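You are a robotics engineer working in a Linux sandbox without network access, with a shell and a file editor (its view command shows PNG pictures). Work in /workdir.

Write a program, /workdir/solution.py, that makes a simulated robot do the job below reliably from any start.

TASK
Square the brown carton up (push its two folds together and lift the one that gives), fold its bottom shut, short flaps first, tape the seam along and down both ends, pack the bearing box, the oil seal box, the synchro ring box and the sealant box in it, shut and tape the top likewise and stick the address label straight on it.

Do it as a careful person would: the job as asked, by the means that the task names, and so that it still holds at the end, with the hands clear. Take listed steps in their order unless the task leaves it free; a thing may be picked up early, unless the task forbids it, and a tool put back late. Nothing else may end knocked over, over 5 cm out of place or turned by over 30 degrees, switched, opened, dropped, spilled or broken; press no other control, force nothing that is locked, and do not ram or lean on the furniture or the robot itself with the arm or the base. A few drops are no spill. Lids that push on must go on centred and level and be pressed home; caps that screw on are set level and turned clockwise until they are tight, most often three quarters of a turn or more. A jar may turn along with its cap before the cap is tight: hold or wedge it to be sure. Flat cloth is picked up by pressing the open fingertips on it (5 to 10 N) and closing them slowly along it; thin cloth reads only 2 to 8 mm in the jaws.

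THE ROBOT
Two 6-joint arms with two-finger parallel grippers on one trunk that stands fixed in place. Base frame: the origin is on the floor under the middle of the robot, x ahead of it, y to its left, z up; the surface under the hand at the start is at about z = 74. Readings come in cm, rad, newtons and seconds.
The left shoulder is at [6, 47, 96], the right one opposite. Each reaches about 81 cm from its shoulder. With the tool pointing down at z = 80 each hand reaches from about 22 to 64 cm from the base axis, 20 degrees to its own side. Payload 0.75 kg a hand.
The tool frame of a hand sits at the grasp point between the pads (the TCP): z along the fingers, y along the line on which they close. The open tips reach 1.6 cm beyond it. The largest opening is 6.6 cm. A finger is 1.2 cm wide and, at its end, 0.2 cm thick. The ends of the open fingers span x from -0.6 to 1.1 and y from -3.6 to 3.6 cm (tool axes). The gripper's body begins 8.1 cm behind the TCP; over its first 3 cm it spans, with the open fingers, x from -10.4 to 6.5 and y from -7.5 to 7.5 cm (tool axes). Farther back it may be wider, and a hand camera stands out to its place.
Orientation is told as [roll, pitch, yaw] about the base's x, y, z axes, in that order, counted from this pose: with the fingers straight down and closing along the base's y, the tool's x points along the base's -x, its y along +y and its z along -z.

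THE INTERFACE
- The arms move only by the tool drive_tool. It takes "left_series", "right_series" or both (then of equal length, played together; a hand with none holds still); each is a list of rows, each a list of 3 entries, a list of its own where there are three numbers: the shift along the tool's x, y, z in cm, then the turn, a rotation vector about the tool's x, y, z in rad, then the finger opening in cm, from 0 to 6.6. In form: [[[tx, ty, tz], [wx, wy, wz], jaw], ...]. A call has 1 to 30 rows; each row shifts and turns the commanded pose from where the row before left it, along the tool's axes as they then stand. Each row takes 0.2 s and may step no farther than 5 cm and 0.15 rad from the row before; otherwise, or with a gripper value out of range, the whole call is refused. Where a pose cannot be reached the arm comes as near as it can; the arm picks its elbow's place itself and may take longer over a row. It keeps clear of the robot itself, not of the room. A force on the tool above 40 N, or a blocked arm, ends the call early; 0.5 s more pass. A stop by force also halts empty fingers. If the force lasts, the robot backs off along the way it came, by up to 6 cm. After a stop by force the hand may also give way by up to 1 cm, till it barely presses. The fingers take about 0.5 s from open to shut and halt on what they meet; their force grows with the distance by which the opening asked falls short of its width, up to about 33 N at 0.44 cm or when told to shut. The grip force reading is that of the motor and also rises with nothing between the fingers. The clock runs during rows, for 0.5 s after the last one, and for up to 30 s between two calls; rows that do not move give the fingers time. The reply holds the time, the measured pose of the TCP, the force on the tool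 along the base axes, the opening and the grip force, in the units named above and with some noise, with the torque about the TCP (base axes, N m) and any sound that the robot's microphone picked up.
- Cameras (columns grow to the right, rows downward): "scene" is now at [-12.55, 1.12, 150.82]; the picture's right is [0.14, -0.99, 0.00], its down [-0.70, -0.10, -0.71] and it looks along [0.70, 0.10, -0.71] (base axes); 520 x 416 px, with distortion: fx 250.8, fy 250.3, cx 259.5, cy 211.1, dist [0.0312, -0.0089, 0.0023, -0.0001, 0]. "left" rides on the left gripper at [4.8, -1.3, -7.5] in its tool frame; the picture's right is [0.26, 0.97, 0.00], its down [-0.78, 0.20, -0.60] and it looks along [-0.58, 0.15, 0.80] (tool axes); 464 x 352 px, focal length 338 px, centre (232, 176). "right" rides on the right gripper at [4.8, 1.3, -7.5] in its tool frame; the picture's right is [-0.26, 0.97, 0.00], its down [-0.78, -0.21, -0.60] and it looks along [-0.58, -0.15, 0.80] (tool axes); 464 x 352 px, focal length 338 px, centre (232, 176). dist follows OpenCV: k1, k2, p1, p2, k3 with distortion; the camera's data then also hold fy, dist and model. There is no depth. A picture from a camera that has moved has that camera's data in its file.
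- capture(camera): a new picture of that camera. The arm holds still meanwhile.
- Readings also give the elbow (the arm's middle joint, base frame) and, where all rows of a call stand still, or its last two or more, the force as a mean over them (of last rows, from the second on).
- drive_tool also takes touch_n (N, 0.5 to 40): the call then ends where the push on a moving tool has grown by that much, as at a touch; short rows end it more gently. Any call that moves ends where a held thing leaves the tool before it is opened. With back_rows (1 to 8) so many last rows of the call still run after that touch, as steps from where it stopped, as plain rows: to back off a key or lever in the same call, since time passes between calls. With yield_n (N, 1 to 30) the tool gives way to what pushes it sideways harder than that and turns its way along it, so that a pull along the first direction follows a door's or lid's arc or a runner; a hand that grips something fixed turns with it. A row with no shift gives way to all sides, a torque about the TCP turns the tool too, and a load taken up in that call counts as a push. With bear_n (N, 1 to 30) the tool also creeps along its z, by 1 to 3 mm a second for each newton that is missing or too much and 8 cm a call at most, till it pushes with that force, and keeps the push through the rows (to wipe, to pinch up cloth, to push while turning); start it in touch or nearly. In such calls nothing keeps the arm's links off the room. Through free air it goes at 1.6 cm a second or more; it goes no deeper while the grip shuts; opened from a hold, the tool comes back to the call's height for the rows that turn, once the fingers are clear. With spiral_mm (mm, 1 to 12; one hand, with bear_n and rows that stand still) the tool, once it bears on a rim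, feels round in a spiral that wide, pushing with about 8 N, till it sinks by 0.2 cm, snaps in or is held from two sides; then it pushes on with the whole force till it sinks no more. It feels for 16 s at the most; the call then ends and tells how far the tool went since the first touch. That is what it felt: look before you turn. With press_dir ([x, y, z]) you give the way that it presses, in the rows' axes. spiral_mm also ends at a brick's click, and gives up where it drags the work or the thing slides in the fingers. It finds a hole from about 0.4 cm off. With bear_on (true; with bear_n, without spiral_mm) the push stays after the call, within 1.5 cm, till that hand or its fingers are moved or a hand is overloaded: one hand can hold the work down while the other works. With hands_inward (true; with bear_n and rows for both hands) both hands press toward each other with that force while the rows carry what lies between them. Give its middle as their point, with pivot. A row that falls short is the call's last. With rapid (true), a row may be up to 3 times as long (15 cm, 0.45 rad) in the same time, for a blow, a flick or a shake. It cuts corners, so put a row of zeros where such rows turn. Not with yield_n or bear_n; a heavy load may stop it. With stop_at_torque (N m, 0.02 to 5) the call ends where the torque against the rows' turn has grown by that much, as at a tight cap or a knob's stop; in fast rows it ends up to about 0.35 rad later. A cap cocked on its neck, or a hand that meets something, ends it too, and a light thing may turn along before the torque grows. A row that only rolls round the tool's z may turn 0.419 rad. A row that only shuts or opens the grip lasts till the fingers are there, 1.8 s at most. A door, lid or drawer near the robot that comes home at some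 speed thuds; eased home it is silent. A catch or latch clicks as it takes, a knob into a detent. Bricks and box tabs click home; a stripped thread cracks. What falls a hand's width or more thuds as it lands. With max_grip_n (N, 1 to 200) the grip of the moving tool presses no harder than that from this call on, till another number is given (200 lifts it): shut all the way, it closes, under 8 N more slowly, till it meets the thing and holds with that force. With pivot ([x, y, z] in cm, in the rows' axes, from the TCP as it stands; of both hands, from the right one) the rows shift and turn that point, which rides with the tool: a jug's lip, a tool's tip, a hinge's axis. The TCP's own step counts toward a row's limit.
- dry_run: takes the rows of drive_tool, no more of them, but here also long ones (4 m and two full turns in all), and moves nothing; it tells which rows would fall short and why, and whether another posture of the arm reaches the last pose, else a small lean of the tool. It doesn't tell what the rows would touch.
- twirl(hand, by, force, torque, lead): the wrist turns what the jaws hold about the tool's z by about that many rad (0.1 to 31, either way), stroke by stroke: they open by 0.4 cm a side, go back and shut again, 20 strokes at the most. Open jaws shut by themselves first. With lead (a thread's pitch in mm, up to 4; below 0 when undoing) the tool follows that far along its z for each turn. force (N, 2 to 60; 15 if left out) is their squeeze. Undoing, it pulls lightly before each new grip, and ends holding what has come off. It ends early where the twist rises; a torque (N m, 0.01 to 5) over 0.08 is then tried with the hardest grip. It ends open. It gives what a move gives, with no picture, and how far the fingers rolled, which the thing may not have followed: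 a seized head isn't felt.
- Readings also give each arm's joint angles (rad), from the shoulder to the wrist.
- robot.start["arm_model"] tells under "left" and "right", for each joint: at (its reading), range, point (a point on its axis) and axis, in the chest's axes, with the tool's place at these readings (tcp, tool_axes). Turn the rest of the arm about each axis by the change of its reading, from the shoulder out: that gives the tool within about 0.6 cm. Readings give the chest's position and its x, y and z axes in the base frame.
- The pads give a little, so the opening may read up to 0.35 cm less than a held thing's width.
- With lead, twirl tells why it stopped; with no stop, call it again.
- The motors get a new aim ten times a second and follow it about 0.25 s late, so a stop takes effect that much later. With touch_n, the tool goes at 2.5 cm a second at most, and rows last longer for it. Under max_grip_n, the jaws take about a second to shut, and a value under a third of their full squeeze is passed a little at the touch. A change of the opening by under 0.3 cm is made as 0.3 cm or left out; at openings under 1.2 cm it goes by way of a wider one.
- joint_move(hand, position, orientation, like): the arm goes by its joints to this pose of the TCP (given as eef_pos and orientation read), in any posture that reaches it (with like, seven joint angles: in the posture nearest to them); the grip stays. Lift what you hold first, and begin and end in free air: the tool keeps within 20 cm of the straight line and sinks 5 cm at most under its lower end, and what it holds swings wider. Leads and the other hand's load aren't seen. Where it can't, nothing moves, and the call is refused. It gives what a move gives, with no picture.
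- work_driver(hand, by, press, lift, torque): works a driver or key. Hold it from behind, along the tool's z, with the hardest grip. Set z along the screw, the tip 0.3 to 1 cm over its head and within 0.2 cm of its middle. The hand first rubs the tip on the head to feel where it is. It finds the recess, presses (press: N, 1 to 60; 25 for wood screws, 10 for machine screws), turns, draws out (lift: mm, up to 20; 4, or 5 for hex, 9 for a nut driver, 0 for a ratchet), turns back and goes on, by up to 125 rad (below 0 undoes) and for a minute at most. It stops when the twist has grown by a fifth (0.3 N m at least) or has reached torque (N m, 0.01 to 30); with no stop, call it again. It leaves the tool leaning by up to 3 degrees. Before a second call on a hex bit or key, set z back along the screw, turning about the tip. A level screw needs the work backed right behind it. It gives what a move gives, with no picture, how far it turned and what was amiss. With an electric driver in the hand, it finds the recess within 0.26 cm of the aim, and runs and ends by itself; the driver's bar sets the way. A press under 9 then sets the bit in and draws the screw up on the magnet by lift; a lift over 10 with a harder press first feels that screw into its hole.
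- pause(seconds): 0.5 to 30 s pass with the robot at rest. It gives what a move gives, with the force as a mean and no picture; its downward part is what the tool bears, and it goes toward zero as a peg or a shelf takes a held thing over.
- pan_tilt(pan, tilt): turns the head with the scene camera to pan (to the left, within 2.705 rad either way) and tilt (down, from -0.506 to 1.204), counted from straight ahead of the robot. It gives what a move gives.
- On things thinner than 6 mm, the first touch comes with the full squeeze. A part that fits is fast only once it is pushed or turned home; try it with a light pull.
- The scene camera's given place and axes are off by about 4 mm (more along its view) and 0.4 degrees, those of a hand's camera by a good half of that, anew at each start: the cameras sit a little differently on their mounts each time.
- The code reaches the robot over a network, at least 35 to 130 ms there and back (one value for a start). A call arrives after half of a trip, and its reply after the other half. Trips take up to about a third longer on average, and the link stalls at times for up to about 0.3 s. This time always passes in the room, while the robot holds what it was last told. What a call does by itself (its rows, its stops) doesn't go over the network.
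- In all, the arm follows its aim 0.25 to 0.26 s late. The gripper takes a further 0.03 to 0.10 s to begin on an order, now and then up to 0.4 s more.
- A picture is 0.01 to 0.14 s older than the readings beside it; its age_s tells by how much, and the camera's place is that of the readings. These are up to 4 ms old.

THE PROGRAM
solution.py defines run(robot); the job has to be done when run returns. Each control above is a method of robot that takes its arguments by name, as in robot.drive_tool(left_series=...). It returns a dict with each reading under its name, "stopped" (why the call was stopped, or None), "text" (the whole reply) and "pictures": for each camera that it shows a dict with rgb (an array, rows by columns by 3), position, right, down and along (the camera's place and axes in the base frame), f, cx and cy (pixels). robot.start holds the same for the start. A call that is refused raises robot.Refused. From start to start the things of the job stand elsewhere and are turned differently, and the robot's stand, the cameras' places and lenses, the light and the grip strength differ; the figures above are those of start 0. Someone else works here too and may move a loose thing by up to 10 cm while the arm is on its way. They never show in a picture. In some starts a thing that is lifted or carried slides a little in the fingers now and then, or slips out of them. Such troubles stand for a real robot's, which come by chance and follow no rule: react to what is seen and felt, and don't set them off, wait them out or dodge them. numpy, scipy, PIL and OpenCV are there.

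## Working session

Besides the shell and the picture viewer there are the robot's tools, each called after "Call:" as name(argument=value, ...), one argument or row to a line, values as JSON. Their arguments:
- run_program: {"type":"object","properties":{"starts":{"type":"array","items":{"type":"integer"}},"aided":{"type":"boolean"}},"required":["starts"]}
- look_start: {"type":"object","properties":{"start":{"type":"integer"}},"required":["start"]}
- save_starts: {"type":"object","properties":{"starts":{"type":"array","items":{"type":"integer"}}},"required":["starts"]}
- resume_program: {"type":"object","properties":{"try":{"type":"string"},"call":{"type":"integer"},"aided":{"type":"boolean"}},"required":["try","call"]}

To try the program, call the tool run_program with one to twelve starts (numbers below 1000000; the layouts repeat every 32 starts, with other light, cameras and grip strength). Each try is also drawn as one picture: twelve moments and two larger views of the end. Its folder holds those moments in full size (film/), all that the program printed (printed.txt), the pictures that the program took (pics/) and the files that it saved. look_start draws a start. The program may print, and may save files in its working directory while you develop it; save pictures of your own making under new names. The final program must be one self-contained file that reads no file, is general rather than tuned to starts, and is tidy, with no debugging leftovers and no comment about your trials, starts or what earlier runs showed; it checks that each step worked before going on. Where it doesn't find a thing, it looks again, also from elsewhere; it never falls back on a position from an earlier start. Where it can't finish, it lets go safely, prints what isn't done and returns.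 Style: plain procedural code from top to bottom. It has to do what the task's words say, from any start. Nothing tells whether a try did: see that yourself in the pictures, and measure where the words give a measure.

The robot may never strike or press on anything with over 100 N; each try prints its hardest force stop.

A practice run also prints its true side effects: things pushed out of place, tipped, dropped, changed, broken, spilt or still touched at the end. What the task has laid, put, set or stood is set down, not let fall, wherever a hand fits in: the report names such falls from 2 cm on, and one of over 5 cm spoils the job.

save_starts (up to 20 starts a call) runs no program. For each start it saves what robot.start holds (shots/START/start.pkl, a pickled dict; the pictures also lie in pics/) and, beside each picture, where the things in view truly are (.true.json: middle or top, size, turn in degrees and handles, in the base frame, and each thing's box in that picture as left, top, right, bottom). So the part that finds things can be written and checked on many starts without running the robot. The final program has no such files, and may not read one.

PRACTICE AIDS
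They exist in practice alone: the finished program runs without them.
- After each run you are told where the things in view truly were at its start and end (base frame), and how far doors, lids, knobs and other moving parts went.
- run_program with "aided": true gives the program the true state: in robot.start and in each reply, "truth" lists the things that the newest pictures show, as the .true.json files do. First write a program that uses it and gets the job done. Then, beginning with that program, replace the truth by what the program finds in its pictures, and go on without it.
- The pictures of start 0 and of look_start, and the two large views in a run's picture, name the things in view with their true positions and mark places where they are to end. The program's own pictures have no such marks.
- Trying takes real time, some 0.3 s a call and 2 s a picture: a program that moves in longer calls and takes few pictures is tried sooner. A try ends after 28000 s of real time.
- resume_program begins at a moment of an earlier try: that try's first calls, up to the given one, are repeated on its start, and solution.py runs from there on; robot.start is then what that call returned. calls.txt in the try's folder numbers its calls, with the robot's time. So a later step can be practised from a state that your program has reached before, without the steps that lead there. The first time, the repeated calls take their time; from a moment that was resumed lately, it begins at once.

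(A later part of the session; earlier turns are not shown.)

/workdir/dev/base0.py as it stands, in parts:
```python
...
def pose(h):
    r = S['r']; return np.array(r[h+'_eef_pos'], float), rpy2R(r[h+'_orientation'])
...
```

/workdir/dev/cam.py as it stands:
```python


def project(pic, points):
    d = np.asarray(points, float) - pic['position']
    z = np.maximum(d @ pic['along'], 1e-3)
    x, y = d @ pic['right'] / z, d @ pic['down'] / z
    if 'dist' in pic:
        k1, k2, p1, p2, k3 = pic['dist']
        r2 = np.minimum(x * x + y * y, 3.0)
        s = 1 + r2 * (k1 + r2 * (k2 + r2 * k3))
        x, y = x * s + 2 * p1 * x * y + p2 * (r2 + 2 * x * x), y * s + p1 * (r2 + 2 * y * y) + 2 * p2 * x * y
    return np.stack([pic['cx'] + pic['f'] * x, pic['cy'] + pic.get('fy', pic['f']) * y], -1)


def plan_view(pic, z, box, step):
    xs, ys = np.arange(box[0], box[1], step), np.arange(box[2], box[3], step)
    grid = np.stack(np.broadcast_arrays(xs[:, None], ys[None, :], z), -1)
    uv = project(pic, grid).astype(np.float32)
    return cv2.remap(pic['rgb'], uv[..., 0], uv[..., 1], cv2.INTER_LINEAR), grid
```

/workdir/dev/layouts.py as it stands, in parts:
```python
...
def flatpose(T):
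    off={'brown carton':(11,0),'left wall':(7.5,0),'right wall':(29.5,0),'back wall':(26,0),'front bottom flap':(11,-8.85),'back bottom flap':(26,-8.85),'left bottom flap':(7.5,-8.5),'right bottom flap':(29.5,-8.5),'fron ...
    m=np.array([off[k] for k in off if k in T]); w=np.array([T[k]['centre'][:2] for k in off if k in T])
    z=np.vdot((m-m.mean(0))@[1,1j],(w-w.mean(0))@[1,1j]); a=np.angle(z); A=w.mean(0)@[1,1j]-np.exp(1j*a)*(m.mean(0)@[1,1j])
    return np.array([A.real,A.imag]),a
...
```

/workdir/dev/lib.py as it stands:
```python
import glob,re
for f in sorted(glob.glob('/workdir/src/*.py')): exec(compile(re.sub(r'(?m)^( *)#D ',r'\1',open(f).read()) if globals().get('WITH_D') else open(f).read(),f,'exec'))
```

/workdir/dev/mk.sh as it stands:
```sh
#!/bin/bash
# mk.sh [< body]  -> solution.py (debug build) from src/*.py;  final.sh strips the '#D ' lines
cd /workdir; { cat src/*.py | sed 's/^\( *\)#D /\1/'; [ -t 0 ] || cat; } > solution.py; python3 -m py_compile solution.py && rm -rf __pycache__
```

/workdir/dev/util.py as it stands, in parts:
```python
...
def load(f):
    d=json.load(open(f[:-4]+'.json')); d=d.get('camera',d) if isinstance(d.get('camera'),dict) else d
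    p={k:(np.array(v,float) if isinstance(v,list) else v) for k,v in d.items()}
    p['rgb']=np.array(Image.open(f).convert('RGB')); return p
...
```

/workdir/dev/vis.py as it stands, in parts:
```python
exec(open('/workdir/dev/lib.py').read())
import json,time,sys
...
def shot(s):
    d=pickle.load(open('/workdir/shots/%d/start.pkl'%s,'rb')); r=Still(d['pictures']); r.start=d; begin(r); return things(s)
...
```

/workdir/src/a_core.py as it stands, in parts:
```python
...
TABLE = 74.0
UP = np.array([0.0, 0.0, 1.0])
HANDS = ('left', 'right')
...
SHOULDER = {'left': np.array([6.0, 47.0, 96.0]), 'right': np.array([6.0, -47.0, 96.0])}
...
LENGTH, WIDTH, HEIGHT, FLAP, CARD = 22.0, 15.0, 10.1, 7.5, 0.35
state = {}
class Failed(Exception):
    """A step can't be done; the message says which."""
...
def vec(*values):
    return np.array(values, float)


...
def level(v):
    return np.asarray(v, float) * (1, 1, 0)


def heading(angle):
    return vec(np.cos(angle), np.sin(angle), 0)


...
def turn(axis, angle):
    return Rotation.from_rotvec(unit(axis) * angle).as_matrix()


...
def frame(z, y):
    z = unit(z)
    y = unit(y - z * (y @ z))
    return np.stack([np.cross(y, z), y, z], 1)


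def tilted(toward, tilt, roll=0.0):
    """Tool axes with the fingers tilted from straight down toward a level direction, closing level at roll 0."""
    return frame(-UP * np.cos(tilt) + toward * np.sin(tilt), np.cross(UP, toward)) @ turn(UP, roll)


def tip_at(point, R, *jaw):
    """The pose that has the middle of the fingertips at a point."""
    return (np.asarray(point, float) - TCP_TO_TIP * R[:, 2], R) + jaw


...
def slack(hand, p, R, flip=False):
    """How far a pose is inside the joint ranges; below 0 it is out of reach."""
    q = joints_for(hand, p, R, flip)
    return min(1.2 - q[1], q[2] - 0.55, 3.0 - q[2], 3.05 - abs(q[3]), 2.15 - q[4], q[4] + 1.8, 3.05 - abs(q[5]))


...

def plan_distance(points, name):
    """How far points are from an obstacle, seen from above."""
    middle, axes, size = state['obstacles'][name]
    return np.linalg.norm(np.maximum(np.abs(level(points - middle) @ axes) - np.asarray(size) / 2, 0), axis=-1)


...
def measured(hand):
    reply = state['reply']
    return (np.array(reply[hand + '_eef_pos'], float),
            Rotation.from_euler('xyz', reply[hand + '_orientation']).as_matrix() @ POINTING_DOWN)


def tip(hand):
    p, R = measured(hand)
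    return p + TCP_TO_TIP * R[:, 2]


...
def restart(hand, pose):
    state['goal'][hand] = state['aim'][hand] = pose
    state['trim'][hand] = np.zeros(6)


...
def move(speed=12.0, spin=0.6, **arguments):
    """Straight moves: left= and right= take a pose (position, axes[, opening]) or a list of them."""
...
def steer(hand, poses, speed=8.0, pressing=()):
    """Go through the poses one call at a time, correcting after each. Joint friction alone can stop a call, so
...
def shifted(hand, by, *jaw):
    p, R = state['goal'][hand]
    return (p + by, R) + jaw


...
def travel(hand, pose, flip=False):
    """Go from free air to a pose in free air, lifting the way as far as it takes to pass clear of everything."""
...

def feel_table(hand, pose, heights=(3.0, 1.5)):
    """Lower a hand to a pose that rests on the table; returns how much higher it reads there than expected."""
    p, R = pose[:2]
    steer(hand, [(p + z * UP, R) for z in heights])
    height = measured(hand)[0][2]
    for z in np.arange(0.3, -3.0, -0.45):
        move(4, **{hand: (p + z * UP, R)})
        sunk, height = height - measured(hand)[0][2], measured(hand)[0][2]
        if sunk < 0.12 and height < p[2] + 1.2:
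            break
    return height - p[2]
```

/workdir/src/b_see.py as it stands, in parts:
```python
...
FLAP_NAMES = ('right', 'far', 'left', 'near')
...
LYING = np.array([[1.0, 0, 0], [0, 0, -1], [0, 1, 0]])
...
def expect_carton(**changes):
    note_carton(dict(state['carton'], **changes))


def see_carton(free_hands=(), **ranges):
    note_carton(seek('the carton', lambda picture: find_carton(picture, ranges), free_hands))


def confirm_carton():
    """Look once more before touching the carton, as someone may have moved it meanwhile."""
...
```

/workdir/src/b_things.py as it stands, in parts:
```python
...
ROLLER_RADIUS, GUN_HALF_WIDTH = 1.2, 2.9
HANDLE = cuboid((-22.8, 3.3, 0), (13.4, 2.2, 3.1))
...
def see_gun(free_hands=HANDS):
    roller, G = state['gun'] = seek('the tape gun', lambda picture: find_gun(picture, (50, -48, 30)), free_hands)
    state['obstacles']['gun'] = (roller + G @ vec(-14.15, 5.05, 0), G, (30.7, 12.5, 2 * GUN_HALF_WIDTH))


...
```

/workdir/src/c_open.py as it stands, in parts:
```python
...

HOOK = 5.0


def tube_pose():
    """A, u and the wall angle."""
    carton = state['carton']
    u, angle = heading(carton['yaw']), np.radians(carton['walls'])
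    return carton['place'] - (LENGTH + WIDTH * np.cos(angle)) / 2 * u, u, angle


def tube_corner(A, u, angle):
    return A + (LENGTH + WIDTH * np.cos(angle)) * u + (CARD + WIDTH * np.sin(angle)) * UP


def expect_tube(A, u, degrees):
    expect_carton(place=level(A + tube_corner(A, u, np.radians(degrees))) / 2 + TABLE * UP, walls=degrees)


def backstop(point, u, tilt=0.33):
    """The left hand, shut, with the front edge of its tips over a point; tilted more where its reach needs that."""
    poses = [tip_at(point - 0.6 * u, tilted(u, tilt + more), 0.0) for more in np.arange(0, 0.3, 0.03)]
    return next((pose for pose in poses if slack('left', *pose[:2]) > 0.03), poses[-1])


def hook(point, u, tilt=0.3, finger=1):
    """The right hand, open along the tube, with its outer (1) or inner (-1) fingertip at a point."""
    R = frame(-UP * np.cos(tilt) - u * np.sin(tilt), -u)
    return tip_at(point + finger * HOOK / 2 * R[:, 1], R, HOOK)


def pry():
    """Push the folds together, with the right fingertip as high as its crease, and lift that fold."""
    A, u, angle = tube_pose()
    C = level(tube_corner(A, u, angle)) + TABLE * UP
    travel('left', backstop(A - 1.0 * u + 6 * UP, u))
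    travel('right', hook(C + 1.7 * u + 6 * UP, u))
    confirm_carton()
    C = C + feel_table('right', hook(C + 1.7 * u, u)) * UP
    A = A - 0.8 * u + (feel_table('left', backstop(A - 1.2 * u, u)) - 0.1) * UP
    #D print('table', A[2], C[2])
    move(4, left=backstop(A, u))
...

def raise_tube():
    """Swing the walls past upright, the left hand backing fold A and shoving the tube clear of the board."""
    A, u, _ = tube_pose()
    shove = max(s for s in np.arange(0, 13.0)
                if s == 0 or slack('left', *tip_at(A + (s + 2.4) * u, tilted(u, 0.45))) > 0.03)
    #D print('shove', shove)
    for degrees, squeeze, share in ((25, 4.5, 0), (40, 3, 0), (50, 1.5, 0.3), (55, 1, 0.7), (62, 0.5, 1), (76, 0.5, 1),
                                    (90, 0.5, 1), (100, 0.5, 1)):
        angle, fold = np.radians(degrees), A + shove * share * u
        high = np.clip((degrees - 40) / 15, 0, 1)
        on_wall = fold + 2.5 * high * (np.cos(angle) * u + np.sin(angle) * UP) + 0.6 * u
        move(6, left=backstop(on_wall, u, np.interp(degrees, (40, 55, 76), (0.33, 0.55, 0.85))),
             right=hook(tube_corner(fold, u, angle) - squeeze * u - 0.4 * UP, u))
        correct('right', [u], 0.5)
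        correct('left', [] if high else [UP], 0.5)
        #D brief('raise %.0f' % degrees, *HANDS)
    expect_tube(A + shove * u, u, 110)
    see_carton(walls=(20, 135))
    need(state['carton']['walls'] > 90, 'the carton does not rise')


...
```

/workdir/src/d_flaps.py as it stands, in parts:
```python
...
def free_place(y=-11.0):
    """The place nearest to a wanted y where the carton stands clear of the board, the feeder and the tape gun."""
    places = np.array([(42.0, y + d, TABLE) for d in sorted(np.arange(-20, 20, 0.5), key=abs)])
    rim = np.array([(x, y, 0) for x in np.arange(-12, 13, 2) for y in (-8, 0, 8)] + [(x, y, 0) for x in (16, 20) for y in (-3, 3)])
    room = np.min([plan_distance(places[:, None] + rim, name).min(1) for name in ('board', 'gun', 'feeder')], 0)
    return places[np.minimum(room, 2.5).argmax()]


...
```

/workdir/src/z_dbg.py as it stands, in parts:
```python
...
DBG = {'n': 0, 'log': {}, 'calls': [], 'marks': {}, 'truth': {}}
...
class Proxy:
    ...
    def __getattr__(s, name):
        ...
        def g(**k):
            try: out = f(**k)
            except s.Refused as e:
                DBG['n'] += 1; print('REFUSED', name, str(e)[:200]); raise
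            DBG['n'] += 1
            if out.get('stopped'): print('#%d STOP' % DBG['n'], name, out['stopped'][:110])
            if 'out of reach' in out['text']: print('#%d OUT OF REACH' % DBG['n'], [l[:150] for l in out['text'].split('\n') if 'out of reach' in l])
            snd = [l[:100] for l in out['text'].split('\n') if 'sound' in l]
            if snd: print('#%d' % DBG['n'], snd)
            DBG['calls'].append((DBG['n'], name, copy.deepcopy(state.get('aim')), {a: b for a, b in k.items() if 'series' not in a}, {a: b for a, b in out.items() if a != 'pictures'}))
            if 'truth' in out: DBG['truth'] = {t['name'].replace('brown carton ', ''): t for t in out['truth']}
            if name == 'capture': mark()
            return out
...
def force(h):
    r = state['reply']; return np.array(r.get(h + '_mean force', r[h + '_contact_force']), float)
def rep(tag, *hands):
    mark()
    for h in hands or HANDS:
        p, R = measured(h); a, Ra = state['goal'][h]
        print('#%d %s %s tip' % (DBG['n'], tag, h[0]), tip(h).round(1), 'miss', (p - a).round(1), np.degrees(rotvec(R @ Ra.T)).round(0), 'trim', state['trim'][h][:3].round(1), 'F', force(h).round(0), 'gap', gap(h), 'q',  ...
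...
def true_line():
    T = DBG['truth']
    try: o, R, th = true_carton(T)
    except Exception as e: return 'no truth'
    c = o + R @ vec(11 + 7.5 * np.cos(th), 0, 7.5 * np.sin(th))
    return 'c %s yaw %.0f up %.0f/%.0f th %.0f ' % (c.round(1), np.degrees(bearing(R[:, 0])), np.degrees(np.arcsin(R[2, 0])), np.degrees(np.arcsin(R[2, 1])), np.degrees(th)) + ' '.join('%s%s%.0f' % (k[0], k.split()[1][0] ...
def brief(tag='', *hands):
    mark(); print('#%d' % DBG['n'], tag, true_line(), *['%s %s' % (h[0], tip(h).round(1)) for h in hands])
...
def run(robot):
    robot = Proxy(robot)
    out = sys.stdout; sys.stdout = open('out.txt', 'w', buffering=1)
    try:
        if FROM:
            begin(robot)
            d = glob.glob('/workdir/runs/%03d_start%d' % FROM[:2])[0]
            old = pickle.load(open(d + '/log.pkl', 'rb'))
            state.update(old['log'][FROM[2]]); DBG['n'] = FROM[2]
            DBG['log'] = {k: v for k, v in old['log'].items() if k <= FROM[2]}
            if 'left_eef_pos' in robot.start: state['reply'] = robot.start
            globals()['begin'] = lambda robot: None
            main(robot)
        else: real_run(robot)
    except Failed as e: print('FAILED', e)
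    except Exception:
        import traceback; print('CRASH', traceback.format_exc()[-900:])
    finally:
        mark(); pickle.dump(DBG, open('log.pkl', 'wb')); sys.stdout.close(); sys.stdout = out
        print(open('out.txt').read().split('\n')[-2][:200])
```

```bash
cd /workdir; cat dev/mont.py; ls runs/083_start3/pics | tr '\n' ' '; sed -n 66,75p runs/083_start3/calls.txt | cut -c1-150; python3 - <<'E'
import pickle,numpy as np
exec(open('/workdir/dev/lib.py').read())
D=pickle.load(open('/workdir/runs/083_start3/log.pkl','rb'))
for n,name,aim,args,o in D['calls']:
    if 66<=n<=72 and 'left_eef_pos' in o:
        DBG['truth']={t['name'].replace('brown carton ',''):t for t in o['truth']}
        print(n,o['right_eef_pos'],o['right_contact_force'],o['right_finger_gap'],(aim['right'][0]-o['right_eef_pos']).round(1),true_line())
E
```

```text
import sys,glob
from PIL import Image,ImageDraw
# usage: mont.py cols scale files...   (hand pictures are turned upright with env ROT=1)
import os
cols=int(sys.argv[1]); sc=float(sys.argv[2]); fs=sys.argv[3:]
ims=[]
crop=os.environ.get('CROP')
for f in fs:
    im=Image.open(f).convert('RGB')
    if os.environ.get('ROT') and ('left' in f or 'right' in f): im=im.rotate(180)
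    if crop and ('scene' in f or 'film' in f): im=im.crop(tuple(map(int,crop.split(','))))
    s=sc*(float(os.environ.get('SS',1)) if ('scene' in f or 'film' in f) else 1)
    im=im.resize((int(im.width*s),int(im.height*s)),Image.LANCZOS)
    ImageDraw.Draw(im).text((3,3),os.path.basename(f)[:-4],fill=(255,0,255))
    ims.append(im)
w=max(i.width for i in ims);h=max(i.height for i in ims)
rows=(len(ims)+cols-1)//cols
W=Image.new('RGB',(w*min(cols,len(ims)),h*rows))
for k,im in enumerate(ims): W.paste(im,((k%cols)*w,(k//cols)*h))
W.save(os.environ.get('OUT','/workdir/pics/a.png')); print(W.size)
000_left.json 000_left.png 000_right.json 000_right.png 000_scene.json 000_scene.png 005_scene.json 005_scene.png 006_scene.json 006_scene.png 007_scene.json 007_scene.png 008_scene.json 008_scene.png 009_scene.json 009_scene.png 010_scene.json 010_scene.png 016_scene.json 016_scene.png 067_scene.json 067_scene.png 078_scene.json 078_scene.png 086_scene.json 086_scene.png 091_scene.json 091_scene.png 093_scene.json 093_scene.png 095_scene.json 095_scene.png 66 74.1 s capture
67 76.1 s drive_tool
68 81.3 s drive_tool
69 83.4 s drive_tool
70 87.3 s drive_tool
71 88.9 s drive_tool
72 88.9 s capture
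73 93.4 s joint_move
74 95.1 s joint_move
75 96.4 s pan_tilt
67 [41.54, -23.69, 89.42] [4.0, 3.8, 9.4] 4.93 [ 0.1 -1.2 -0.8] c [ 39.4 -19.1  80.8] yaw -71 up 0/0 th 120 
68 [41.45, -23.7, 89.31] [2.5, 3.8, 9.3] 4.93 [ 0.2 -1.2 -0.7] c [ 39.3 -19.1  80.8] yaw -71 up 0/0 th 121 
69 [41.01, -19.74, 86.74] [-12.1, -16.9, 34.1] 5.07 [-1.5  1.  -2.6] c [ 39.3 -16.8  79.6] yaw -70 up 0/-0 th 135 
70 [44.01, -30.59, 92.9] [2.1, 0.4, -4.7] 5.01 [-0.8  1.2 -1.7] c [ 42.2 -27.3  82.7] yaw -70 up 13/-0 th 116 
71 [43.64, -30.7, 99.74] [0.3, 0.1, -5.5] 5.01 [-0.4  1.3 -1.6] c [ 42.6 -29.7  86. ] yaw -69 up 36/-1 th 99 
```

```bash
cd /workdir; python3 - <<'E'
import pickle,numpy as np
np.set_printoptions(precision=2,suppress=True,legacy='1.25')
for s in (1,0,2,15):
    D=pickle.load(open('/workdir/runs/083_start%d/log.pkl'%s,'rb'))
    print('start',s)
    for n,name,aim,args,o in D['calls']:
        if 15<=n<=29 and 'left_eef_pos' in o: print(n,'R aim %.2f z %.2f Fz %5.1f'%(aim['right'][0][2],o['right_eef_pos'][2],o['right_contact_force'][2]),'  L aim %.2f z %.2f Fz %5.1f'%(aim['left'][0][2],o['left_eef_pos'][2],o['left_contact_force'][2]))
E
```

```text
start 1
15 R aim 79.27 z 79.96 Fz  16.7   L aim 81.51 z 80.76 Fz   2.3
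16 R aim 77.21 z 79.40 Fz  33.6   L aim 81.51 z 80.76 Fz   3.0
17 R aim 74.71 z 79.35 Fz   4.0   L aim 81.51 z 80.75 Fz   0.8
18 R aim 79.35 z 79.32 Fz   0.1   L aim 81.51 z 81.37 Fz   0.2
19 R aim 76.12 z 78.03 Fz  21.1   L aim 81.51 z 81.40 Fz  -0.8
20 R aim 75.67 z 77.86 Fz  24.6   L aim 81.51 z 81.41 Fz  -0.6
21 R aim 75.22 z 77.64 Fz  26.6   L aim 81.51 z 81.42 Fz  -0.7
22 R aim 74.77 z 77.38 Fz  29.0   L aim 81.51 z 81.44 Fz  -0.3
23 R aim 74.32 z 77.24 Fz  31.4   L aim 81.51 z 81.44 Fz  -1.9
24 R aim 73.87 z 76.88 Fz  32.0   L aim 81.51 z 81.45 Fz   0.3
25 R aim 73.42 z 76.80 Fz  36.3   L aim 81.51 z 81.46 Fz  -0.3
26 R aim 73.42 z 76.79 Fz  37.5   L aim 78.51 z 79.17 Fz   3.2
27 R aim 73.42 z 76.92 Fz   4.5   L aim 76.49 z 77.46 Fz  -4.7
28 R aim 73.42 z 76.98 Fz   4.8   L aim 77.46 z 77.50 Fz   0.3
29 R aim 76.98 z 76.95 Fz   2.2   L aim 77.01 z 77.42 Fz   3.5
start 0
15 R aim 79.27 z 78.84 Fz   2.7   L aim 81.51 z 80.78 Fz   2.2
16 R aim 78.11 z 77.66 Fz   3.4   L aim 81.51 z 80.78 Fz   1.6
17 R aim 77.00 z 76.51 Fz   2.8   L aim 81.51 z 80.78 Fz   2.2
18 R aim 76.55 z 76.29 Fz   6.4   L aim 81.51 z 80.78 Fz   1.9
19 R aim 76.10 z 76.27 Fz  11.4   L aim 81.51 z 80.77 Fz   2.0
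20 R aim 76.10 z 76.26 Fz  12.9   L aim 78.51 z 78.21 Fz   3.4
21 R aim 76.10 z 76.26 Fz  11.9   L aim 77.26 z 76.72 Fz   2.0
22 R aim 76.10 z 76.25 Fz  12.1   L aim 76.29 z 76.09 Fz  15.8
23 R aim 76.10 z 76.22 Fz  10.9   L aim 75.84 z 76.07 Fz  25.5
24 R aim 76.10 z 76.22 Fz  14.5   L aim 76.45 z 76.10 Fz  16.2
25 R aim 77.15 z 76.26 Fz   3.0   L aim 76.45 z 76.11 Fz  15.2
26 R aim 77.52 z 76.30 Fz  -2.0   L aim 76.45 z 76.12 Fz  13.3
27 R aim 77.85 z 76.45 Fz  -1.3   L aim 76.45 z 76.12 Fz  13.0
28 R aim 78.07 z 76.32 Fz  -3.8   L aim 76.45 z 76.12 Fz  12.5
29 R aim 78.71 z 76.94 Fz  -3.4   L aim 76.45 z 76.12 Fz  12.3
start 2
15 R aim 79.27 z 79.14 Fz   3.3   L aim 81.51 z 80.53 Fz   1.0
16 R aim 77.87 z 77.77 Fz   3.5   L aim 81.51 z 80.51 Fz   1.4
17 R aim 76.67 z 76.52 Fz   3.1   L aim 81.51 z 80.50 Fz   1.6
18 R aim 76.22 z 76.24 Fz   7.1   L aim 81.51 z 80.50 Fz   0.7
19 R aim 75.77 z 76.21 Fz  21.8   L aim 81.51 z 80.49 Fz   1.6
20 R aim 75.77 z 76.21 Fz  22.4   L aim 78.51 z 78.05 Fz   3.6
21 R aim 75.77 z 76.20 Fz  22.2   L aim 77.38 z 76.42 Fz   2.7
22 R aim 75.77 z 76.20 Fz  21.6   L aim 76.66 z 75.99 Fz   7.5
23 R aim 75.77 z 76.19 Fz  21.1   L aim 76.21 z 75.98 Fz  11.2
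24 R aim 75.77 z 76.19 Fz  22.9   L aim 76.73 z 75.99 Fz   8.7
25 R aim 76.76 z 76.23 Fz   4.4   L aim 76.73 z 76.00 Fz   6.5
26 R aim 77.10 z 76.28 Fz  -2.2   L aim 76.73 z 76.01 Fz   6.6
27 R aim 77.41 z 76.32 Fz  -1.8   L aim 76.73 z 76.01 Fz   5.9
28 R aim 77.68 z 77.00 Fz   3.2   L aim 76.73 z 76.03 Fz   6.4
29 R aim 78.18 z 77.14 Fz  -1.4   L aim 76.73 z 76.02 Fz   7.1
start 15
15 R aim 79.27 z 79.14 Fz   3.8   L aim 81.51 z 80.78 Fz   1.5
16 R aim 77.87 z 77.82 Fz   4.1   L aim 81.51 z 80.77 Fz   2.1
17 R aim 76.63 z 76.47 Fz   2.5   L aim 81.51 z 80.77 Fz   1.6
18 R aim 76.18 z 76.25 Fz   9.8   L aim 81.51 z 80.77 Fz   1.0
19 R aim 75.73 z 76.23 Fz  21.2   L aim 81.51 z 80.76 Fz   1.0
20 R aim 75.73 z 76.23 Fz  22.0   L aim 78.51 z 78.16 Fz   3.5
21 R aim 75.73 z 76.22 Fz  21.2   L aim 77.30 z 76.84 Fz   2.5
22 R aim 75.73 z 76.22 Fz  23.6   L aim 76.24 z 75.71 Fz   3.4
23 R aim 75.73 z 76.22 Fz  21.0   L aim 75.79 z 75.35 Fz   6.3
24 R aim 75.73 z 76.22 Fz  20.8   L aim 75.34 z 75.34 Fz  12.1
25 R aim 75.73 z 76.21 Fz  22.0   L aim 75.66 z 75.34 Fz  10.7
26 R aim 76.74 z 76.24 Fz   2.3   L aim 75.66 z 75.35 Fz  12.8
27 R aim 77.09 z 76.26 Fz  -1.9   L aim 75.66 z 75.35 Fz  12.2
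28 R aim 77.43 z 76.35 Fz  -3.7   L aim 75.66 z 75.36 Fz  11.3
29 R aim 77.69 z 77.08 Fz   2.9   L aim 75.66 z 75.38 Fz   9.7
```

```bash
cd /workdir; python3 - <<'E'
import pickle,numpy as np
exec(open('/workdir/dev/lib.py').read())
for s,ns in((3,range(53,57)),(15,range(29,33)),(2,range(28,32)),(0,range(44,48)),(20,range(97,101)),(1,range(163,167))):
    D=pickle.load(open('/workdir/runs/083_start%d/log.pkl'%s,'rb'))
    out=[]
    for n,name,aim,args,o in D['calls']:
        if n in ns and 'left_eef_pos' in o:
            state['reply']=o; out.append('L %.2f R %.2f'%tuple(np.arccos(-measured(h)[1][2,2]) for h in HANDS))
    print(s,out)
E
CROP=200,120,420,320 SS=2.2 python3 dev/mont.py 3 1 runs/083_start1/pics/01[0-9]_scene.png runs/083_start1/film/0[12]*
```

```text
3 ['L 0.34 R 0.29', 'L 0.31 R 0.29', 'L 0.31 R 0.28', 'L 0.31 R 0.28']
15 ['L 0.33 R 0.30', 'L 0.33 R 0.30', 'L 0.33 R 0.28', 'L 0.33 R 0.28']
2 ['L 0.34 R 0.29', 'L 0.33 R 0.29', 'L 0.33 R 0.28', 'L 0.33 R 0.27']
0 ['L 0.34 R 0.29', 'L 0.33 R 0.29', 'L 0.32 R 0.29', 'L 0.32 R 0.28']
20 ['L 0.33 R 0.31', 'L 0.35 R 0.30', 'L 0.38 R 0.28', 'L 0.41 R 0.27']
1 ['L 0.33 R 0.30', 'L 0.32 R 0.29', 'L 0.32 R 0.28', 'L 0.32 R 0.28']
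(1452, 880)
```

View /workdir/pics/a.png

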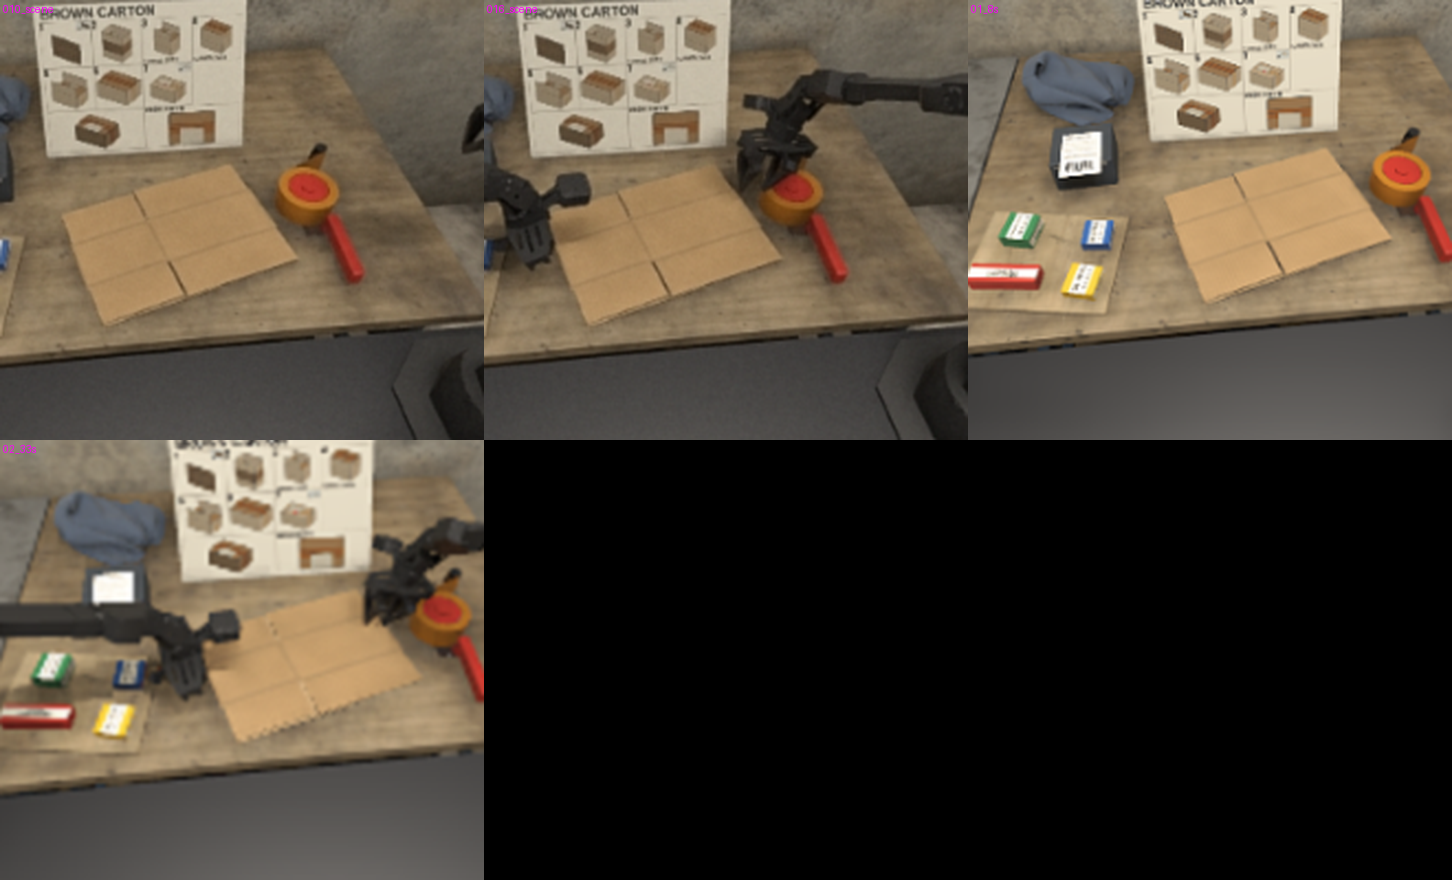

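```bash
cd /workdir; cat dev/layouts.py dev/plans.py; python3 dev/plans.py 1 6 9 23 26 28 12 18 20 3 19 27 2>&1 | tail -3
```

```text
import json,glob,numpy as np
def things(s):
    T={}
    for f in glob.glob('/workdir/shots/%d/pics/*.true.json'%s):
        for t in json.load(open(f))['things']: T[t['name'].replace('brown carton ','')]=t
    return T
def rect(c,yaw,sx,sy):
    a=np.radians(yaw); u=np.array([np.cos(a),np.sin(a)]); v=np.array([-u[1],u[0]])
    return np.array([c[:2]+i*sx/2*u+j*sy/2*v for i,j in ((-1,-1),(1,-1),(1,1),(-1,1))])

def flatpose(T):
    off={'brown carton':(11,0),'left wall':(7.5,0),'right wall':(29.5,0),'back wall':(26,0),'front bottom flap':(11,-8.85),'back bottom flap':(26,-8.85),'left bottom flap':(7.5,-8.5),'right bottom flap':(29.5,-8.5),'front top flap':(11,8.85),'back top flap':(26,8.85),'left top flap':(7.5,8.5),'right top flap':(29.5,8.5)}
    m=np.array([off[k] for k in off if k in T]); w=np.array([T[k]['centre'][:2] for k in off if k in T])
    z=np.vdot((m-m.mean(0))@[1,1j],(w-w.mean(0))@[1,1j]); a=np.angle(z); A=w.mean(0)@[1,1j]-np.exp(1j*a)*(m.mean(0)@[1,1j])
    return np.array([A.real,A.imag]),a
if __name__=='__main__':
  for s in range(32):
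    T=things(s); A,a=flatpose(T); u=np.array([np.cos(a),np.sin(a)])
    b=T.get('order board'); g=T.get('red tape gun')
    print(s,'A',A.round(),'yaw %.0f'%np.degrees(a),'dL %.0f'%np.hypot(*(A-[6,47])),'C',(A+37*u).round(),'B',b and (np.round(b['centre'][:2]),b['yaw']),'G',g and (np.round(g['centre'][:2]),g['yaw']),'lab',np.round(T.get('address label',{}).get('centre',[0,0])[:2]))
import pickle,sys,numpy as np,cv2
exec(open('/workdir/dev/cam.py').read())
ims=[]
for s in map(int,sys.argv[1:]):
    st=pickle.load(open('/workdir/shots/%d/start.pkl'%s,'rb'))
    im,_=plan_view(st['pictures']['scene'],74.5,(15,80,-72,48),0.33)
    im=np.ascontiguousarray(im[::-1,::-1,::-1]); cv2.putText(im,str(s),(3,15),0,.6,(255,0,255),2)
    cv2.circle(im,(int((48-47)/.33),int((80-6)/.33)),int(72/.33),(0,255,0),1); ims.append(im)
while len(ims)%4: ims.append(ims[0]*0)
cv2.imwrite('/workdir/pics/a.png',np.vstack([np.hstack(ims[i:i+4]) for i in range(0,len(ims),4)]))
```

View /workdir/pics/a.png

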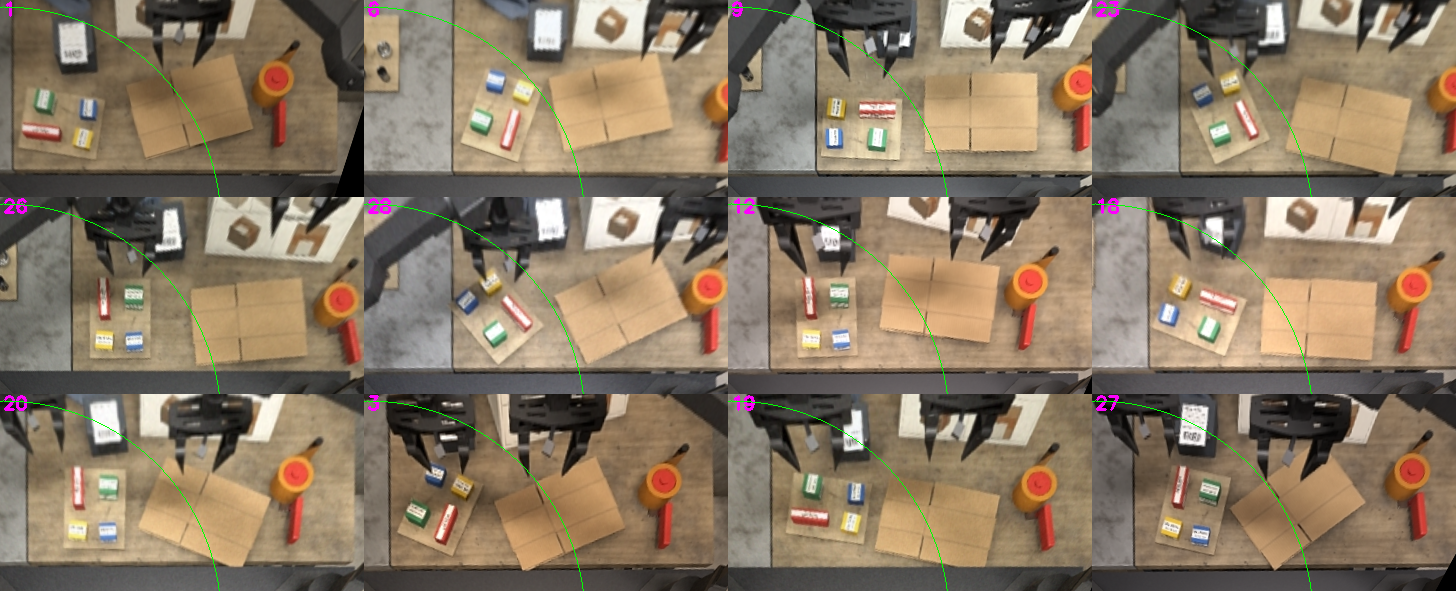

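```bash
cd /workdir; python3 dev/layouts.py | sed 's/array//g; s/[()]//g' | cut -c1-130
```

```text
0 A [40.  5.] yaw -66 dL 54 C [ 55. -29.] B [43., 27.], 19.0 G None lab [65. 17.]
1 A [39.  4.] yaw -75 dL 55 C [ 49. -32.] B [39., 28.], -9.0 G None lab [58. 22.]
2 A [46.  1.] yaw -92 dL 62 C [ 45. -36.] B [43., 20.], 169.0 G None lab [67. 13.]
3 A [33. -0.] yaw -68 dL 54 C [ 47. -34.] B [42., 22.], 66.0 G None lab [64. 17.]
4 A [37. -1.] yaw -65 dL 57 C [ 53. -35.] B [44., 25.], 21.0 G None lab [64.  9.]
5 A [43. -2.] yaw -105 dL 61 C [ 33. -38.] B [44., 21.], 152.0 G None lab [64.  8.]
6 A [ 42. -15.] yaw -78 dL 72 C [ 50. -51.] B None G None lab [ 63. -11.]
7 A [33.  5.] yaw -91 dL 50 C [ 33. -32.] B [40., 23.], 175.0 G None lab [59.  9.]
8 A [45.  6.] yaw -99 dL 57 C [ 40. -31.] B [51., 22.], -89.0 G None lab [70. 18.]
9 A [ 42. -16.] yaw -90 dL 73 C [ 42. -54.] B [38.,  4.], 178.0 G None lab [63. -7.]
10 A [42.  2.] yaw -72 dL 57 C [ 53. -33.] B [42., 22.], -45.0 G None lab [64. 13.]
11 A [41. 12.] yaw -100 dL 50 C [ 35. -25.] B [40., 25.], 87.0 G None lab [62. 16.]
12 A [49. -4.] yaw -98 dL 67 C [ 44. -41.] B [40., 15.], -88.0 G [ 44., -50.], -9.0 lab [62. 11.]
13 A [40.  2.] yaw -83 dL 56 C [ 44. -35.] B [39., 23.], 12.0 G None lab [59. 12.]
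14 A [33. -3.] yaw -60 dL 57 C [ 52. -35.] B [41., 20.], -87.0 G [ 42., -45.], -3.0 lab [61. 17.]
15 A [43.  8.] yaw -90 dL 53 C [ 42. -29.] B [42., 22.], -90.0 G None lab [63. 18.]
16 A [40.  3.] yaw -89 dL 55 C [ 41. -33.] B [42., 16.], -93.0 G None lab [66.  9.]
17 A [41.  1.] yaw -81 dL 58 C [ 47. -35.] B [45., 22.], 157.0 G None lab [65. 10.]
18 A [41. -8.] yaw -94 dL 65 C [ 38. -45.] B [41., 12.], 159.0 G None lab [63.  5.]
19 A [40. -2.] yaw -102 dL 60 C [ 32. -39.] B [41., 15.], -8.0 G None lab [59.  8.]
20 A [46. -2.] yaw -113 dL 63 C [ 32. -36.] B [41., 17.], -91.0 G None lab [61. 12.]
21 A [48. -2.] yaw -108 dL 64 C [ 37. -37.] B [44., 20.], 94.0 G None lab [63. 11.]
22 A [48.  4.] yaw -99 dL 60 C [ 42. -33.] B [43., 17.], -91.0 G None lab [63. 12.]
23 A [ 43. -19.] yaw -104 dL 75 C [ 34. -55.] B [42.,  3.], 114.0 G None lab [ 65. -10.]
24 A [40.  1.] yaw -86 dL 57 C [ 43. -36.] B [38., 23.], -17.0 G None lab [59.  8.]
25 A [44.  2.] yaw -102 dL 59 C [ 36. -34.] B [42., 17.], -89.0 G None lab [63. 13.]
26 A [ 36. -16.] yaw -85 dL 70 C [ 39. -53.] B [39.,  8.], -90.0 G None lab [60. -7.]
27 A [32. -5.] yaw -54 dL 58 C [ 54. -35.] B [42., 14.], -103.0 G None lab [62. 13.]
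28 A [ 36. -20.] yaw -65 dL 73 C [ 52. -53.] B [41.,  5.], 130.0 G [ 43., -63.], -1.0 lab [ 65. -12.]
29 A [43.  2.] yaw -85 dL 58 C [ 46. -35.] B [43., 23.], -62.0 G None lab [65.  9.]
30 A [45.  2.] yaw -93 dL 59 C [ 43. -35.] B [45., 21.], 31.0 G None lab [69. 17.]
31 A [49.  3.] yaw -101 dL 61 C [ 42. -33.] B [41., 19.], 83.0 G None lab [61. 17.]
```

```bash
cd /workdir
python3 - <<'E'
p='/workdir/src/b_things.py'; s=open(p).read()
s=s.replace("""    state['obstacles']['gun'] = (roller + G @ vec(-14.15, 5.05, 0), G, (30.7, 12.5, 2 * GUN_HALF_WIDTH))
""","""    state['obstacles']['gun'] = (roller + G @ vec(-7.4, 5.1, 0), G, (17.2, 12.6, 2 * GUN_HALF_WIDTH))
    state['obstacles']['handle'] = (roller + G @ HANDLE.mean((0, 1)), G, np.ptp(HANDLE, axis=(0, 1)))
""")
open(p,'w').write(s)
p='/workdir/src/a_core.py'; s=open(p).read()
old=s[s.index("def feel_table"):]
new='''def feel_table(hand, pose, heights=(3.0, 1.5)):
    """Lower a hand to a pose that rests on the table; returns how much higher it reads there than expected."""
    p, R = pose[:2]
    steer(hand, [(p + z * UP, R) for z in heights])
    sunk = []
    for z in np.arange(heights[-1] - 0.7, -3.0, -0.5):
        height = measured(hand)[0][2]
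        stopped = move(5, **{hand: (p + z * UP, R)})
        sunk.append(height - measured(hand)[0][2])
        if stopped or sunk[-1] < 0.1 and (max(sunk) > 0.25 or len(sunk) > 2):
            break
    return measured(hand)[0][2] - p[2]
'''
s=s.replace(old,new)
s=s.replace('''def plan_distance(points, name):
    """How far points are from an obstacle, seen from above."""
    middle, axes, size = state['obstacles'][name]
    return np.linalg.norm(np.maximum(np.abs(level(points - middle) @ axes) - np.asarray(size) / 2, 0), axis=-1)
''','''def plan_distance(points, *names):
    """How far points are from the nearest of some obstacles, seen from above."""
    return np.min([np.linalg.norm(np.maximum(np.abs(level(points - middle) @ axes) - np.asarray(size) / 2, 0), axis=-1)
                   for middle, axes, size in map(state['obstacles'].get, names)], 0)
''')
open(p,'w').write(s)
p='/workdir/src/d_flaps.py'; s=open(p).read()
s=s.replace("room = np.min([plan_distance(places[:, None] + rim, name).min(1) for name in ('board', 'gun', 'feeder')], 0)","room = plan_distance(places[:, None] + rim, *NEIGHBOURS).min(1)")
open(p,'w').write(s)
p='/workdir/src/c_open.py'; s=open(p).read()
a=s.index("HOOK = 5.0"); b=s.index("def raise_tube")
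new='''HOOK = 5.0
NEIGHBOURS = ('board', 'feeder', 'gun', 'handle')


def tube_pose(aside=0.0):
    """A point of fold A, so far aside from its middle; also u and the wall angle."""
    carton = state['carton']
    u, angle = heading(carton['yaw']), np.radians(carton['walls'])
    return carton['place'] - (LENGTH + WIDTH * np.cos(angle)) / 2 * u + aside * np.cross(UP, u), u, angle


def tube_corner(A, u, angle):
    return A + (LENGTH + WIDTH * np.cos(angle)) * u + (CARD + WIDTH * np.sin(angle)) * UP


def expect_tube(shift, degrees):
    A, u, _ = tube_pose()
    expect_carton(place=level(A + tube_corner(A, u, np.radians(degrees))) / 2 + shift * u + TABLE * UP, walls=degrees)


def backstop(point, u, tilt=0.33):
    """The left hand, shut, with the front edge of its tips over a point; it leans aside where its reach needs that."""
    poses = [tip_at(point - 0.6 * u, turn(u, -lean) @ tilted(u, tilt + lean / 5), 0.0) for lean in np.arange(0, 0.5, 0.05)]
    return next((pose for pose in poses if slack('left', *pose[:2]) > 0.05), poses[-1])


def hook(point, u, tilt=0.3, finger=1):
    """The right hand, open along the tube, with its outer (1) or inner (-1) fingertip at a point."""
    R = frame(-UP * np.cos(tilt) - u * np.sin(tilt), -u)
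    return tip_at(point + finger * HOOK / 2 * R[:, 1], R, HOOK)


def best_room():
    """The shift of the flat carton, and the line to push along, that leave both hands most room at the folds."""
    A, u, _ = tube_pose()
    v, span = np.cross(UP, u), LENGTH + WIDTH
    shifts = np.array([(x, y, 0) for x in np.arange(-12, 12.1, 0.5) for y in np.arange(-14, 14.1, 0.5)])
    rim = shifts[:, None] + [A + a * span * u + b * 12.6 * v for a in np.linspace(0, 1, 9) for b in np.linspace(-1, 1, 7)]
    ways = []
    for aside in (0.0, -3.5, 3.5):
        fold = A + shifts + aside * v
        room = np.min([plan_distance(rim, *NEIGHBOURS).min(1) + 0.5, rim[..., 0].min(1) - 19, 70 - rim[..., 0].max(1),
                       rim[..., 0].mean(1) - 35, 67.5 - np.linalg.norm(level(fold - SHOULDER['left']), axis=1),
                       plan_distance(fold - 2 * u, *NEIGHBOURS), plan_distance(fold + (span + 5) * u, 'gun', 'handle')], 0)
        merit = np.minimum(room, 2.0) - 0.03 * np.linalg.norm(shifts, axis=1) - 0.4 * shifts.any(1) - 0.03 * abs(aside)
        ways.append((merit.max(), aside, merit.argmax()))
    #D print('room', [(round(w[0], 1), w[1], shifts[w[2]][:2]) for w in ways])
    return shifts[max(ways)[2]], max(ways)[1]


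def make_room():
    """Slide the flat carton, with the right fingertips on it, to where it is best opened; returns the line to push along."""
    for _ in range(3):
        shift, aside = best_room()
        if np.linalg.norm(shift) < 1.1:
            break
        A, u, _ = tube_pose()
        p, R = tip_at(A + 18.5 * u + 1.2 * UP, frame(-UP, -u))
        p, R = max(((p, turn(UP, angle) @ R) for angle in (0, np.pi / 2, -np.pi / 2)), key=lambda pose: slack('right', *pose))
        travel('right', (p + 6 * UP, R, HOOK))
        p = p + feel_table('right', (p, R)) * UP
        move(4, right=(p + shift * (1 + 1.2 / np.linalg.norm(shift)) - 0.8 * UP, R))
        #D brief('dragged by %s' % shift, 'right'); rep('', 'right')
        restart('right', measured('right'))
        move(right=shifted('right', 8 * UP))
        expect_carton(place=state['carton']['place'] + shift)
        see_carton(HANDS)
    return aside


def squeeze(A, C, u, tilt, height):
    """Push the folds together, with the edge of each fingertip as high as its crease, and lift the right fold."""
    outer_tip = lambda: tip('right') - HOOK / 2 * measured('right')[1][:, 1]
    move(6, left=backstop(A - 0.7 * UP, u, tilt), right=hook(C + 2.4 * u + (height + 2.2) * UP, u))
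    out, up = 1.0, height + 0.9
    for _ in range(6):
        move(4, right=hook(C + out * u + up * UP, u))
        miss = (outer_tip() - C)[2] - height
        #D print('   approach', (outer_tip() - C) @ u, miss)
        if miss < 0.1:
            break
        out, up = out - 0.1, up - min(miss, 0.6)
    move(3, right=hook(C - 0.8 * u + up * UP, u))
    #D print('   touch', ((outer_tip() - C) @ u).round(2), ((outer_tip() - C)[2] - height).round(2), 'true', true_line())
    move(4, right=hook(C - 3.5 * u + up * UP, u))
    for lift in (1.0, 2.5, 4.5):
        stopped = move(3, right=hook(C + ((outer_tip() - C) @ u - 5.0) * u + (up + lift) * UP, u))
        #D brief('  lift %.1f span %.2f FL %s FR %s' % (lift, np.linalg.norm(outer_tip() - tip('left')), force('left').round(), force('right').round()))
        if stopped:
            break


def pry():
    aside = make_room()
    A, u, angle = tube_pose(aside)
    C = level(tube_corner(A, u, angle)) + TABLE * UP
    travel('left', backstop(A - 0.9 * u + 6 * UP, u))
    travel('right', hook(C + 1.5 * u + 6 * UP, u))
    confirm_carton()
    C = C + feel_table('right', hook(C + 1.5 * u, u)) * UP
    A = A - 0.6 * u + feel_table('left', backstop(A - 0.9 * u, u)) * UP
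    #D print('table', A[2], C[2])
    for tilt, height in ((0.33, 0.85), (0.33, 0.65), (0.43, 0.85), (0.43, 0.65), (0.25, 0.8), (0.52, 0.8), (0.33, 1.0), (0.33, 0.5)):
        print('TRIAL', tilt, height)
        squeeze(A, C, u, tilt, height)
        move(6, right=[hook(C - 2.5 * u + 1.5 * UP, u), hook(C + 2 * u + 1.5 * UP, u)])
        see_carton()
        C = level(tube_corner(*tube_pose(aside))) + C[2] * UP
    raise Failed('end')


'''
s=s[:a]+new+s[b:]
open(p,'w').write(s)
E
dev/mk.sh </dev/null
cat > /tmp/r1.py <<'E'
WITH_D=True
exec(open('/workdir/dev/vis.py').read())
import pickle
def lay(s):
    T=shot(s); A,a=flatpose(T); u=heading(a)
    state['carton']=dict.fromkeys(FLAP_NAMES+('lower',),0.0); state['carton'].update(walls=2.0,attitude=LYING,place=vec(*A,74)+18.5*u,yaw=a)
    return T
E
cat /tmp/v5.py | head -30; ls shots/6 shots/6/pics
```

```text
exec(open('/workdir/dev/vis.py').read())
DBGV=len(sys.argv)>1
E={}; ims=[]
for s in ([int(a) for a in sys.argv[1:]] or range(32)):
    T=shot(s); calibrate(); pic=look(); t=time.process_time(); row={}; E.setdefault("wb",[]).append(state["white balance"]["scene"])
    shape=dict(walls=.035,lower=0,right=0,far=0,left=0,near=0); A,a=flatpose(T); mt=A+18.5*heading(a)[:2]
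    m,yaw,shape,sh=fit_carton(pic,shape,{},LYING,vec(*mt,74),a,3,0.1); row['carton']=np.r_[m[:2]-mt,np.degrees(yaw-a)]
    tops=[]
    for n in BOXES:
        r=find_box(pic,n,(45,15,30))
        if r: tops.append(r[0]); row[n]=np.r_[r[0][:2]-T[n]['centre'][:2],wrap(np.degrees(r[1])-T[n]['yaw'],90 if n[1]!='e' or n[0]=='b' else 180)]
        else: print(s,'no',n)
    b=find_board(pic,tops); n='order board'
    if n in T: row[n]=np.r_[b[0][:2]-T[n]['centre'][:2],wrap(np.degrees(b[1])-T[n]['yaw'],180)]
    g=find_gun(pic,(50,-48,28)); n='red tape gun'
    if not g: print(s,'no gun')
    elif n in T: row[n]=np.r_[(g[0]-g[1]@vec(14.15,-5.05,0))[:2]-T[n]['centre'][:2],np.degrees(bearing(g[1][:,0]))-T[n]['yaw']]
    l=find_label(pic,81.5,(63,8,25)); n='address label'
    if not l: print(s,'no label')
    elif n in T: row[n]=np.r_[l[0][:2]-T[n]['centre'][:2],wrap(np.degrees(bearing(l[1]))-T[n]['yaw']-90,180)]
    for k,v in row.items():
        E.setdefault(k,[]).append(v)
        if np.abs(v[:2]).max()>.9 or abs(v[2])>8: print(s,k,v)
    if g and len(ims)<8: ims.append(draw(pic,g[0]+np.r_[HANDLE.reshape(-1,3),circle(ROLL+2.65*UP,5.35)[0],circle(ROLL+2.65*UP,3.6)[0],circle(2.65*UP,1.2,8)[0]]@g[1].T,g[0]+g[1]@ROLL-3*heading(0),45))
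print('time',time.process_time()-t)
for k,v in E.items(): v=np.array(v); print(k,len(v),np.median(v,0),1.5*np.median(np.abs(v-np.median(v,0)),0),v.std(0))
sheet(ims)
shots/6:
pics
start.pkl

shots/6/pics:
000_left.json
000_left.png
000_left.true.json
000_right.json
000_right.png
000_right.true.json
000_scene.json
000_scene.png
000_scene.true.json
```

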